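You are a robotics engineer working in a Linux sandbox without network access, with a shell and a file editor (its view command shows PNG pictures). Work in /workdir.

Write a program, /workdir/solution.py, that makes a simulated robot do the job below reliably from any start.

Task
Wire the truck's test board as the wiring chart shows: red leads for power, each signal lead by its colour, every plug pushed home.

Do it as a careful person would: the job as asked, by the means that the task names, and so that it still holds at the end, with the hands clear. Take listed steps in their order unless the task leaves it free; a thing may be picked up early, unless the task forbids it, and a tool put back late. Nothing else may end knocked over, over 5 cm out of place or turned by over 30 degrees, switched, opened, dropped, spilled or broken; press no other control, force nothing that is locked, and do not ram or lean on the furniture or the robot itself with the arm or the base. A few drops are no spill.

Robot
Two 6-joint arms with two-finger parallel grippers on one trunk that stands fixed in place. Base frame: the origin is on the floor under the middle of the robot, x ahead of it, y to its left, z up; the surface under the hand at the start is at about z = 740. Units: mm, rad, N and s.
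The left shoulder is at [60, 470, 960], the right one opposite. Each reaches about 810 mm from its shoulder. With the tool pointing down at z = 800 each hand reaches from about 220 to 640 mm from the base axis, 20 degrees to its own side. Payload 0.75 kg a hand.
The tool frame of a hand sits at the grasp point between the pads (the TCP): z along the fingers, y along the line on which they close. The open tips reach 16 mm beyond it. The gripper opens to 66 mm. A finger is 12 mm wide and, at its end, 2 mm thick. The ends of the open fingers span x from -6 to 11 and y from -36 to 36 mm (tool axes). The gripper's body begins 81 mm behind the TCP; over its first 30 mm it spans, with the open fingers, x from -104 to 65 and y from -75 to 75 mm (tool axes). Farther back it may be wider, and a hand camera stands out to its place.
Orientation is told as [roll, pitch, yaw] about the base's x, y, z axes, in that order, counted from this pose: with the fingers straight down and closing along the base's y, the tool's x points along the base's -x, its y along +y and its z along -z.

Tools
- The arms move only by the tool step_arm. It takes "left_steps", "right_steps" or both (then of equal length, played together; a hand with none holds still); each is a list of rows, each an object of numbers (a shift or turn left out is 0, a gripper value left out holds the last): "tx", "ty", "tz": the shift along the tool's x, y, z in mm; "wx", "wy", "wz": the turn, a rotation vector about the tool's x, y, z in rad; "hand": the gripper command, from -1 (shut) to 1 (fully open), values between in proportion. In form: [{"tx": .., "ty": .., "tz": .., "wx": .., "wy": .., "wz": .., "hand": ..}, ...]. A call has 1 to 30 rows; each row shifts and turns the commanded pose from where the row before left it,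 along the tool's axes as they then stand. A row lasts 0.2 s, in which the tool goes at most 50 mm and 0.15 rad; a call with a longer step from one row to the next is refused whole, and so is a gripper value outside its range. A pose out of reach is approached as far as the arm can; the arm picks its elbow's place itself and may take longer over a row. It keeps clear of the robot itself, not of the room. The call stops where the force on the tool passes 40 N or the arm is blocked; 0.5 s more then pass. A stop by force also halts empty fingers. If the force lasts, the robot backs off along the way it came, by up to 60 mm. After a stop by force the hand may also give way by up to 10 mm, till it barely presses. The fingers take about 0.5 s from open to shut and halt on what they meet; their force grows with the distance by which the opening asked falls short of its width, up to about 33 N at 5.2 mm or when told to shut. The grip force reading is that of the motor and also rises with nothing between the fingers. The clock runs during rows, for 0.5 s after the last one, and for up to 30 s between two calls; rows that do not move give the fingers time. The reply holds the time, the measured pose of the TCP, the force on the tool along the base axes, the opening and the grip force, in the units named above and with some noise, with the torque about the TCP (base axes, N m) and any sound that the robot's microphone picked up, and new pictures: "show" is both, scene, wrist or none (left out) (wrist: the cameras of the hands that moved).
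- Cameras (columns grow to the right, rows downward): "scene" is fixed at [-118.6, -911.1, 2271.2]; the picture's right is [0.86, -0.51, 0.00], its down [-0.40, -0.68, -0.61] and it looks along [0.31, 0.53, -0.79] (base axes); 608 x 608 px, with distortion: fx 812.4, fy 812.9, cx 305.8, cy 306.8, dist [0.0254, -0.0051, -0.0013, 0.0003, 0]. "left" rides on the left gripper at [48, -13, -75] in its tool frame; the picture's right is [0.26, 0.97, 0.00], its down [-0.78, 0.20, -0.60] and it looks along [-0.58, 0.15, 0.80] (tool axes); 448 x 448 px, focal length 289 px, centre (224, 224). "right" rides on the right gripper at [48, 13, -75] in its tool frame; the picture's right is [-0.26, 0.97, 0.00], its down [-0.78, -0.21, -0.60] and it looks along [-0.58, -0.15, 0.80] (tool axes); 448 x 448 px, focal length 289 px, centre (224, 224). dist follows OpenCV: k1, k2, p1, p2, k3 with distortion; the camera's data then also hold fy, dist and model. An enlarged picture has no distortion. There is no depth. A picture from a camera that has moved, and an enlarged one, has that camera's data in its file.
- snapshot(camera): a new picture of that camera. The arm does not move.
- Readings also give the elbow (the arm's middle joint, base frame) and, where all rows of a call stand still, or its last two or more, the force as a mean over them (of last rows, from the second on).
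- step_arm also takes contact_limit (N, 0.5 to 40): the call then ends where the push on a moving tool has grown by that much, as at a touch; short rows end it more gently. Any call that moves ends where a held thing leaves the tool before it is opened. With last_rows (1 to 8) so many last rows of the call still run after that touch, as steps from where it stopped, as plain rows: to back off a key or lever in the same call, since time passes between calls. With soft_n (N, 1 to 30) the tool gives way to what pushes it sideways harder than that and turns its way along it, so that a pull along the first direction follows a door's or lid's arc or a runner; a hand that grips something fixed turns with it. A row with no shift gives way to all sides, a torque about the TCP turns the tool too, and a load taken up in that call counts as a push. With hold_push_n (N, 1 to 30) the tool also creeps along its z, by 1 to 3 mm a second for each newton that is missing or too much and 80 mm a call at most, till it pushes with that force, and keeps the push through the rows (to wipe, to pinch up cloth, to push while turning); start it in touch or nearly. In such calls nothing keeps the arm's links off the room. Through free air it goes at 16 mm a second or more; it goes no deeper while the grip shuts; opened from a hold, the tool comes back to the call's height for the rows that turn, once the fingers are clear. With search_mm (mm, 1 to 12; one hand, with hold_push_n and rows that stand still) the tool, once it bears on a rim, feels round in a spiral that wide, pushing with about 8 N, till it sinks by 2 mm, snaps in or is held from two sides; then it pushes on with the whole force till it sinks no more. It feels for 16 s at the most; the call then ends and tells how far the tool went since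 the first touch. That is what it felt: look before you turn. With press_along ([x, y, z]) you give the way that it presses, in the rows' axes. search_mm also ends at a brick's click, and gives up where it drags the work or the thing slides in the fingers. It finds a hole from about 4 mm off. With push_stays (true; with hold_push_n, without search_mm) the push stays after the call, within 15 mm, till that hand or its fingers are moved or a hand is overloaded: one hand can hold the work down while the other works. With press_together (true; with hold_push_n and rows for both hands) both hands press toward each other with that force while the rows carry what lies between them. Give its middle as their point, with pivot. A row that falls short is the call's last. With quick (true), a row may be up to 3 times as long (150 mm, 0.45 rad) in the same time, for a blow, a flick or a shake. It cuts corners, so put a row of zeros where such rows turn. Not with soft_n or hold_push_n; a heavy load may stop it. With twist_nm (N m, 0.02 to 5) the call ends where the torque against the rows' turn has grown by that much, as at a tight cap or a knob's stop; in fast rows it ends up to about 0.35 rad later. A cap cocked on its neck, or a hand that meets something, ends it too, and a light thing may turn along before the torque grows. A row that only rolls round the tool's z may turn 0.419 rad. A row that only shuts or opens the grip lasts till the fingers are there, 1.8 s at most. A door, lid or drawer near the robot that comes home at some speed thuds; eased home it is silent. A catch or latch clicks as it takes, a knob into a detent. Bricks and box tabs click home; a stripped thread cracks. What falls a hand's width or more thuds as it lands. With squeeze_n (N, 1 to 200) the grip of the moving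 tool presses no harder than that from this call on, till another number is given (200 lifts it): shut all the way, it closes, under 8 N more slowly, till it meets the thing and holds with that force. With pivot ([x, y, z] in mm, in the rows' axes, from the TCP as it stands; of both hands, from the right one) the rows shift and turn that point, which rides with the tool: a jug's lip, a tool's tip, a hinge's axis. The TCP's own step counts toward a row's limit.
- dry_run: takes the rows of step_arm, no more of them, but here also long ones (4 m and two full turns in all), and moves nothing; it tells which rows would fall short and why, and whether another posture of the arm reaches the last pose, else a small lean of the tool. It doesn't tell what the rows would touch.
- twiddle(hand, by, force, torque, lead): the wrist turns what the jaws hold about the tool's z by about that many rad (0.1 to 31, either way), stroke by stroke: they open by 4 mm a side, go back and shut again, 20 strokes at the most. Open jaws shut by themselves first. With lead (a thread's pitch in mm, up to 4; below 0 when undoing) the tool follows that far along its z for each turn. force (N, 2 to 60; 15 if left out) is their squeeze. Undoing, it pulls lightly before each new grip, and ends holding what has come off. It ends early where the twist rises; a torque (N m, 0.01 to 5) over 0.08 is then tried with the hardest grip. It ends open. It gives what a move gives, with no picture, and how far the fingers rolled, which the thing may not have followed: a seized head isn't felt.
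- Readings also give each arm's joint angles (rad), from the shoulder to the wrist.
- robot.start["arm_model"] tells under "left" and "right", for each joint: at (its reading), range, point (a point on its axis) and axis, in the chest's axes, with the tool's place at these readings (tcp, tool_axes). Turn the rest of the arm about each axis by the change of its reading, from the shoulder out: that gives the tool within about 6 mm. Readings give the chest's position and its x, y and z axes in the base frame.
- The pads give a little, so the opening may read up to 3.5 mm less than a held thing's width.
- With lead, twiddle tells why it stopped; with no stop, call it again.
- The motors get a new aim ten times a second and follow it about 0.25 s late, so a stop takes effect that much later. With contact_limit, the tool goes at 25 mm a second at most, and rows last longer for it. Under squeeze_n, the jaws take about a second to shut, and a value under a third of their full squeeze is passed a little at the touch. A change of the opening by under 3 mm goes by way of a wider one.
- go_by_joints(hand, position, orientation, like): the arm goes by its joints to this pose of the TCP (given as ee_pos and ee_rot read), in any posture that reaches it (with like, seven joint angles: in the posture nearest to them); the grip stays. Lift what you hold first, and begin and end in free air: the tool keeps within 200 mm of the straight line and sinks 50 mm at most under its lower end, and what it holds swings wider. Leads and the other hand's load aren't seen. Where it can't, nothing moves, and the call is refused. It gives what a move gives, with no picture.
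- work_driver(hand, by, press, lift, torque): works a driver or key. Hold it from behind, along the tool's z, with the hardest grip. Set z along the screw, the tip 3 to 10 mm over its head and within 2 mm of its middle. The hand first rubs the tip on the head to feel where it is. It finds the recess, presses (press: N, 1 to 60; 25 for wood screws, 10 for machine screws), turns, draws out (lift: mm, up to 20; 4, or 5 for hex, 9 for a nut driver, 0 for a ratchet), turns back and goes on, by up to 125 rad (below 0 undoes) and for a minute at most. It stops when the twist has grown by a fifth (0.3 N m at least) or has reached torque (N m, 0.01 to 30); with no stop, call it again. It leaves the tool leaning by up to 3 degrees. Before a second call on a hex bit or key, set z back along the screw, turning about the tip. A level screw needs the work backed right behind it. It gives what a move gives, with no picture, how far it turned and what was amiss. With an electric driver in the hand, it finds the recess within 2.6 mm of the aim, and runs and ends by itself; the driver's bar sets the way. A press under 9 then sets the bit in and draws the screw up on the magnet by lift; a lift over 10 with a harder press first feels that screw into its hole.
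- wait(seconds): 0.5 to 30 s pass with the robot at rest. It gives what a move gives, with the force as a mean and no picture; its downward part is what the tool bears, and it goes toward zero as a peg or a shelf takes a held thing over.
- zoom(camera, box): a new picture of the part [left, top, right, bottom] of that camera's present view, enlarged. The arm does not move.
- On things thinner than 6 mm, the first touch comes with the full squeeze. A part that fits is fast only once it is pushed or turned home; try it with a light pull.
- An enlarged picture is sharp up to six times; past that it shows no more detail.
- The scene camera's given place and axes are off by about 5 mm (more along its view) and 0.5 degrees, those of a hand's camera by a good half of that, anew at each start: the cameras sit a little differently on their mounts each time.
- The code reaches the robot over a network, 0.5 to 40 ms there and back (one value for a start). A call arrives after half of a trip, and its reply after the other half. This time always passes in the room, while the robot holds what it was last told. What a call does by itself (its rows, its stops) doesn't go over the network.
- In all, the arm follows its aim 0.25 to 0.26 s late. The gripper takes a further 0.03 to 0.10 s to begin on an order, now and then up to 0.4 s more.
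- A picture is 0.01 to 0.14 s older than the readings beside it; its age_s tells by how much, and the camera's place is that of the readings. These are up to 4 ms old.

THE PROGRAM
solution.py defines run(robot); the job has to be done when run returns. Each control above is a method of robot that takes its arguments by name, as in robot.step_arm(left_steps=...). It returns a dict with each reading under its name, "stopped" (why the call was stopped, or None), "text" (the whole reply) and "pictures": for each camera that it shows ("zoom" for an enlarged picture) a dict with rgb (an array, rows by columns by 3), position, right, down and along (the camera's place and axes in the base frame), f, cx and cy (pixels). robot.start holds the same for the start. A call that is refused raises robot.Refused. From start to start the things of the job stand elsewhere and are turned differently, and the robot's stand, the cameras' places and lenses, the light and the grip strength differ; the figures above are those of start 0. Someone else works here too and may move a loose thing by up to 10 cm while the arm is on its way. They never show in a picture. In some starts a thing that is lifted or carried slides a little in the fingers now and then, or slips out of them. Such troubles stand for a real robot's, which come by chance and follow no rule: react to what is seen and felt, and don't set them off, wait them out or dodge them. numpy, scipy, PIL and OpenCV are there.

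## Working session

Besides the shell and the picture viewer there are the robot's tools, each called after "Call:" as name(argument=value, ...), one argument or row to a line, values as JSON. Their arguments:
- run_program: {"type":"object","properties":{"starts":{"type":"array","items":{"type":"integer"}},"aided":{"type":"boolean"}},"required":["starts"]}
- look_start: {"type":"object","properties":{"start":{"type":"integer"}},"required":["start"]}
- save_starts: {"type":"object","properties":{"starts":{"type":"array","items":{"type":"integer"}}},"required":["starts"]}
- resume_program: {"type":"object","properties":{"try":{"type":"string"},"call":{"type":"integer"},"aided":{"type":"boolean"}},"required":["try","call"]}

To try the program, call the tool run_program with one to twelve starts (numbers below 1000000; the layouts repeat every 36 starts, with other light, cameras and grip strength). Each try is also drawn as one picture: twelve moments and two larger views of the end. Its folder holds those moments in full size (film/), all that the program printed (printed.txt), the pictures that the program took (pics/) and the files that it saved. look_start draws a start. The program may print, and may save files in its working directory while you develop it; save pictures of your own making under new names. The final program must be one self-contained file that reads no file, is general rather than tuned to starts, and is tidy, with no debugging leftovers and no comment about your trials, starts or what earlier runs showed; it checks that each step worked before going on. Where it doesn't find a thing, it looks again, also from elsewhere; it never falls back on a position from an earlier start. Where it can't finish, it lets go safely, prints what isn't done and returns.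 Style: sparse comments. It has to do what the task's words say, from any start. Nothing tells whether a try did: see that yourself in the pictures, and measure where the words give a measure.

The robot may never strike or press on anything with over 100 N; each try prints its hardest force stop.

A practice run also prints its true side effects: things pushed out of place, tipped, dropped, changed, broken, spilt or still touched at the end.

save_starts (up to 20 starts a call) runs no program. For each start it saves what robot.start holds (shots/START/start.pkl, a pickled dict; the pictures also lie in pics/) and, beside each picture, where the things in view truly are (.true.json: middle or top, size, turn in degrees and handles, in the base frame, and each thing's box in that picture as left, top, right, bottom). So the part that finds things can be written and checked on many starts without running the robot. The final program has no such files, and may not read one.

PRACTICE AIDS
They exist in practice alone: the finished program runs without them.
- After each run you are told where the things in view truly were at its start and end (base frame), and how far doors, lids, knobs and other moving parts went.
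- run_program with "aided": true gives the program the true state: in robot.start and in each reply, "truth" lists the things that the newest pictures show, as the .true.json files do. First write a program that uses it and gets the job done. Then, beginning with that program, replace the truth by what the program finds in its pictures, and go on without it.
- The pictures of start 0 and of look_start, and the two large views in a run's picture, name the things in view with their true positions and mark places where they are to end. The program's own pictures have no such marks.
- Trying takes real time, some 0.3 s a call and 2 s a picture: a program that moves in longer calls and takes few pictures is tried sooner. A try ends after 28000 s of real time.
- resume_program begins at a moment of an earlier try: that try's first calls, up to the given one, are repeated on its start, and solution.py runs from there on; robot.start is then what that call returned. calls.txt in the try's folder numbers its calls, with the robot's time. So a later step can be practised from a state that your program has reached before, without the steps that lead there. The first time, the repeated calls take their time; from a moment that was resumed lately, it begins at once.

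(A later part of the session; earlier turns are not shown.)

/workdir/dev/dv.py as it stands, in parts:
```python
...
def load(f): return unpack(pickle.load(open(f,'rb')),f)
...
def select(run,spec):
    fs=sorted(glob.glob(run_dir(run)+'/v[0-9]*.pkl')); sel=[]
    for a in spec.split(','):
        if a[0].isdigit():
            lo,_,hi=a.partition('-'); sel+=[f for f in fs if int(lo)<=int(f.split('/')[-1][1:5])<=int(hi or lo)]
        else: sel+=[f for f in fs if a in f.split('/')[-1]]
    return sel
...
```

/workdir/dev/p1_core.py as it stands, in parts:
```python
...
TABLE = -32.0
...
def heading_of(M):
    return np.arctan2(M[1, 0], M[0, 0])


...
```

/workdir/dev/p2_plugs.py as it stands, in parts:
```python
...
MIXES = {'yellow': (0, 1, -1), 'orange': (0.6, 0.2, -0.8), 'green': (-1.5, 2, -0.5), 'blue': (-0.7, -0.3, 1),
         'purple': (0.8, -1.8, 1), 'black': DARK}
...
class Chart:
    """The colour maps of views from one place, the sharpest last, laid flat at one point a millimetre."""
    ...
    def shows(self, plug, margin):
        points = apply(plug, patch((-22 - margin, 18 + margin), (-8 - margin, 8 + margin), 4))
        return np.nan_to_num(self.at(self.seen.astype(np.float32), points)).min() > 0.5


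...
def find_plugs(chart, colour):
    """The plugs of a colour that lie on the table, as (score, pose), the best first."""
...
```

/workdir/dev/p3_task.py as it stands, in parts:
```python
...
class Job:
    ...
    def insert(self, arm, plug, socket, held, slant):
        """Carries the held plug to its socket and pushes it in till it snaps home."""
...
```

```bash
cd /workdir && cat > dev/o15.py <<'E'
import sys,time; sys.path.insert(0,'/workdir/dev')
from dv import *
S=collections.defaultdict(list)
for f in sorted(glob.glob('/workdir/runs/016_start*/v*survey*.pkl'))[::2]+select('17:0','survey')[::2]+select('17:1','survey')[:18]:
    v=load(f); ch=Chart(v.all,(-175,v.cam[1,3]),(225,350),TABLE+5)
    for col in MIXES:
        for sc,M in find_plugs(ch,col):
            if ch.shows(M,0):
                S[col].append(sc)
                if sc<(1.15 if col=='black' else 1.0): print(f.split('/')[-2][:11],f[-15:-11],col,'%.2f'%sc,M[:2,3].round(),round(np.degrees(heading_of(M))))
for c in S: print(c,len(S[c]),np.percentile(S[c],[5,25,50,75]))
E
python3 dev/o15.py
```

```text
016_start2 0003 blue 0.77 [-171.  -79.] 10
017_start0 0001 black 1.13 [ -44. -138.] 170
017_start0 0001 black 0.99 [ -58. -178.] 180
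017_start0 0020 black 1.04 [ -44. -138.] 170
017_start0 0020 black 0.85 [-10. 146.] 150
017_start0 0025 black 0.99 [-10. 106.] 130
017_start0 0025 black 0.92 [-10. 150.] -130
017_start0 0037 black 1.05 [ -16. -145.] -20
017_start0 0037 black 0.99 [ -60. -177.] 160
017_start0 0044 orange 0.82 [-143. -170.] -170
017_start0 0044 orange 0.80 [-117. -168.] 130
017_start0 0044 purple 0.76 [-187. -402.] 100
017_start0 0044 black 1.10 [ -44. -139.] 170
017_start0 0044 black 0.98 [ -58. -177.] 170
017_start0 0044 black 0.71 [  -9. -280.] 180
017_start0 0052 purple 0.71 [-184. -399.] -80
017_start0 0052 black 1.04 [ -56. -175.] 160
017_start0 0052 black 1.03 [ -42. -138.] 170
017_start0 0052 black 0.88 [-12.  21.] -130
017_start0 0057 purple 0.76 [-182. -404.] -40
017_start0 0057 black 1.00 [ -56. -174.] 160
017_start0 0057 black 0.97 [ -42. -137.] 170
017_start0 0057 black 0.95 [-12. 106.] 150
017_start0 0057 black 0.93 [-14.  64.] 180
017_start0 0057 black 0.88 [-14.  20.] 180
017_start0 0057 black 0.84 [ -11. -235.] -170
017_start0 0062 purple 0.73 [-184. -398.] -80
017_start0 0062 black 1.02 [ -42. -138.] 170
017_start0 0062 black 0.98 [ -57. -174.] 160
017_start0 0062 black 0.98 [-10. 104.] 160
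017_start0 0062 black 0.88 [-14.  20.] 180
017_start0 0062 black 0.88 [-14.  64.] 180
017_start0 0062 black 0.78 [ -11. -235.] -170
017_start0 0069 blue 0.94 [ -86. -271.] -10
017_start0 0069 blue 0.79 [-120. -269.] 180
017_start0 0069 black 0.96 [-100. -201.] 100
017_start0 0069 black 0.95 [-103. -140.] -110
017_start0 0069 black 0.89 [-10. 147.] 150
017_start0 0069 black 0.84 [-10. 105.] -140
017_start0 0069 black 0.82 [-14.  60.] 180
017_start0 0069 black 0.79 [ -10. -319.] 170
017_start0 0077 black 1.05 [-10. 110.] -160
017_start0 0077 black 1.01 [-10.  68.] -160
017_start0 0077 black 0.81 [-10. 152.] -130
017_start0 0086 black 1.06 [-12.  66.] -150
017_start0 0086 black 1.01 [-10. 110.] -160
017_start0 0086 black 0.80 [-10. 148.] 140
017_start0 0095 black 1.01 [-10. 275.] -160
017_start0 0095 black 0.95 [-10. 233.] -110
017_start0 0095 black 0.91 [-10. 317.] -150
017_start0 0105 blue 0.91 [ -16. -172.] 160
017_start0 0105 blue 0.84 [ -51. -202.] 90
017_start0 0105 purple 0.76 [-187. -402.] 100
017_start0 0105 black 1.02 [ -62. -169.] -120
017_start0 0105 black 0.95 [ -10. -319.] 180
017_start0 0105 black 0.94 [ -10. -151.] -130
017_start0 0105 black 0.89 [ -10. -193.] 180
017_start0 0105 black 0.85 [ -10. -237.] 180
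017_start0 0105 black 0.85 [ -10. -279.] 180
017_start0 0105 black 0.82 [ -10. -361.] 170
017_start0 0113 blue 0.92 [ -17. -185.] 170
017_start0 0113 blue 0.80 [ -53. -215.] 90
017_start0 0113 purple 0.73 [-92. -82.] 30
017_start0 0113 black 1.04 [-11. -16.] -170
017_start0 0113 black 0.99 [ -64. -178.] -140
017_start0 0113 black 0.95 [ -50. -164.] 50
017_start0 0113 black 0.95 [-10.  20.] 120
017_start0 0113 black 0.91 [-10. -66.] -130
017_start0 0113 black 0.91 [ -13. -108.] 180
017_start0 0113 black 0.79 [-10. -25.] -150
017_start0 0119 blue 0.88 [ -18. -189.] 170
017_start0 0119 blue 0.76 [ -54. -216.] 90
017_start0 0119 purple 0.71 [-84. -84.] -150
017_start0 0119 black 0.99 [ -65. -180.] -140
017_start0 0119 black 0.96 [-10.  18.] 120
017_start0 0119 black 0.95 [ -50. -164.] 50
017_start0 0119 black 0.92 [-12.  62.] -170
017_start0 0119 black 0.89 [ -13. -108.] 180
017_start0 0119 black 0.84 [-11. -69.] -130
017_start0 0125 blue 0.90 [ -18. -191.] 180
017_start0 0125 blue 0.78 [ -54. -215.] 90
017_start0 0125 purple 0.70 [-84. -84.] -150
017_start0 0125 black 0.99 [-12.  21.] -130
017_start0 0125 black 0.99 [ -65. -180.] -140
017_start0 0125 black 0.95 [-10.  63.] 110
017_start0 0125 black 0.94 [ -50. -165.] 50
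017_start0 0125 black 0.90 [ -12. -107.] 170
017_start0 0125 black 0.78 [-11. -68.] -130
017_start0 0131 blue 0.77 [ -54. -205.] 90
017_start0 0131 black 1.00 [ -58. -165.] 40
017_start0 0131 black 1.00 [ -82. -181.] -150
017_start0 0131 black 0.96 [ -10. -321.] 180
017_start0 0131 black 0.93 [  -9. -135.] 170
017_start0 0131 black 0.91 [ -10. -153.] -130
017_start0 0131 black 0.90 [ -10. -107.] -170
017_start0 0131 black 0.88 [ -10. -193.] -170
017_start0 0131 black 0.87 [ -10. -237.] -130
017_start0 0131 black 0.80 [ -10. -277.] 150
017_start0 0133 black 1.10 [-10. -27.] 180
017_start0 0133 black 0.94 [-14.  25.] 180
017_start0 0133 black 0.94 [-10. -63.] 130
017_start0 0133 black 0.93 [-16. 361.] 170
017_start0 0133 black 0.90 [-11. -17.] 130
017_start0 0133 black 0.80 [-10.  69.] -150
017_start0 0133 black 0.80 [-10. 399.] -110
017_start0 0133 black 0.79 [-16. 277.] 150
017_start0 0135 black 1.05 [-10. -27.] 180
017_start0 0135 black 0.94 [-14.  25.] 180
017_start0 0135 black 0.92 [-10. -63.] 130
017_start0 0135 black 0.91 [-16. 361.] 170
017_start0 0135 black 0.86 [-10. -17.] 150
017_start0 0135 black 0.81 [-14.  69.] 180
017_start0 0135 black 0.80 [-11. 398.] -110
017_start0 0135 black 0.73 [-12. 233.] 130
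017_start0 0141 blue 0.87 [ -18. -195.] 180
017_start0 0141 blue 0.81 [ -54. -217.] 90
017_start0 0141 black 1.13 [-10. -17.] -170
017_start0 0141 black 1.00 [ -10. -109.] 180
017_start0 0141 black 0.96 [ -64. -179.] -140
017_start0 0141 black 0.95 [-10.  61.] -170
017_start0 0141 black 0.95 [ -50. -165.] 50
017_start0 0141 black 0.93 [-12.  21.] -130
017_start0 0141 black 0.83 [-10. -27.] -150
017_start0 0141 black 0.78 [-10. -65.] -130
017_start0 0147 blue 0.81 [ -54. -216.] 90
017_start0 0147 blue 0.77 [ -16. -196.] 180
017_start0 0147 blue 0.72 [ -96. -190.] 160
017_start0 0147 black 1.14 [-10. -16.] -170
017_start0 0147 black 1.02 [ -65. -180.] -140
017_start0 0147 black 1.00 [-10.  62.] -170
017_start0 0147 black 0.95 [-12.  20.] -130
017_start0 0147 black 0.93 [ -12. -108.] 180
017_start0 0147 black 0.92 [-10. -64.] -130
017_start0 0147 black 0.92 [ -50. -164.] 50
017_start0 0147 black 0.85 [-10. -26.] -150
017_start0 0153 blue 0.76 [ -15. -197.] -160
017_start0 0153 blue 0.76 [ -54. -215.] 90
017_start0 0153 blue 0.72 [ -96. -191.] 160
017_start0 0153 purple 0.71 [-80. -86.] -150
017_start0 0153 black 1.00 [ -64. -179.] -140
017_start0 0153 black 1.00 [-10.  17.] 120
017_start0 0153 black 0.97 [-10.  61.] -170
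017_start0 0153 black 0.97 [ -48. -163.] 50
017_start0 0153 black 0.94 [ -12. -105.] 170
017_start0 0153 black 0.88 [-10. -65.] -130
017_start0 0153 black 0.81 [-10. -27.] -150
017_start0 0157 blue 0.84 [ -15. -203.] -150
017_start0 0157 blue 0.74 [ -58. -212.] -30
017_start0 0157 blue 0.73 [ -95. -192.] 160
017_start0 0157 purple 0.74 [-80. -87.] -150
017_start0 0157 black 1.02 [-10. 104.] 150
017_start0 0157 black 0.98 [ -10. -150.] 170
017_start0 0157 black 0.96 [ -53. -172.] -150
017_start0 0157 black 0.92 [-10.  62.] -130
017_start0 0157 black 0.91 [-12.  20.] -140
017_start0 0157 black 0.79 [ -10. -235.] 140
017_start0 0157 black 0.77 [-10. -68.] -130
017_start0 0157 black 0.75 [  -9. -106.] -150
017_start0 0159 black 0.98 [-10. 277.] -150
017_start0 0159 black 0.97 [-10. 149.] -110
017_start0 0159 black 0.94 [-14. 233.] -140
017_start0 0159 black 0.91 [-10. 191.] 130
017_start0 0159 black 0.78 [-10. 321.] -140
017_start0 0159 black 0.76 [-12. 365.] -160
017_start0 0161 black 1.13 [-10. -22.] 180
017_start0 0161 black 1.09 [ -12. -104.] 180
017_start0 0161 black 1.05 [ -10. -152.] 180
017_start0 0161 black 0.98 [-10. 316.] -110
017_start0 0161 black 0.96 [-10. 146.] 150
017_start0 0161 black 0.96 [-10. 276.] -120
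017_start0 0161 black 0.90 [-10. 102.] 150
017_start0 0161 black 0.85 [-10. -64.] 140
017_start1 0002 black 1.04 [ -37. -100.] -150
017_start1 0003 black 1.15 [-10. -94.] 30
017_start1 0008 black 0.89 [-10.  47.] -160
017_start1 0013 black 0.72 [-216.  436.] -40
017_start1 0017 black 0.82 [-10. 278.] -160
017_start1 0017 black 0.75 [-222.  440.] -40
017_start1 0017 black 0.74 [-132.   14.] 30
017_start1 0019 black 0.95 [-12.  70.] 160
017_start1 0019 black 0.72 [-230.  445.] 150
017_start1 0023 black 0.95 [-12.  63.] -160
017_start1 0023 black 0.70 [-10.  43.] -100
017_start1 0031 purple 0.73 [-152. -394.] -80
017_start1 0035 black 1.12 [ -34. -108.] -150
017_start1 0039 purple 0.72 [-141. -403.] 100
017_start1 0039 black 1.10 [ -34. -106.] -150
017_start1 0039 black 0.95 [-61. -73.] -150
017_start1 0043 black 0.92 [-61. -68.] -150
017_start1 0043 black 0.77 [-10.  59.] 110
017_start1 0047 purple 0.72 [-136. -397.] -80
017_start1 0047 black 1.15 [-10. -19.] -170
017_start1 0047 black 0.83 [-15.  65.] 180
017_start1 0047 black 0.78 [  -9. -231.] 140
017_start1 0051 black 1.15 [ -10. -150.] 180
017_start1 0051 black 1.02 [-10. -18.] 180
017_start1 0051 black 0.80 [-10.  66.] -140
yellow 201 [1.34 1.45 1.5  1.53]
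blue 53 [0.74 0.81 1.41 1.46]
orange 19 [0.81 1.46 1.48 1.51]
green 16 [1.46 1.5  1.51 1.51]
purple 38 [0.71 0.74 1.48 1.51]
black 192 [0.77 0.88 0.95 1.05]
```

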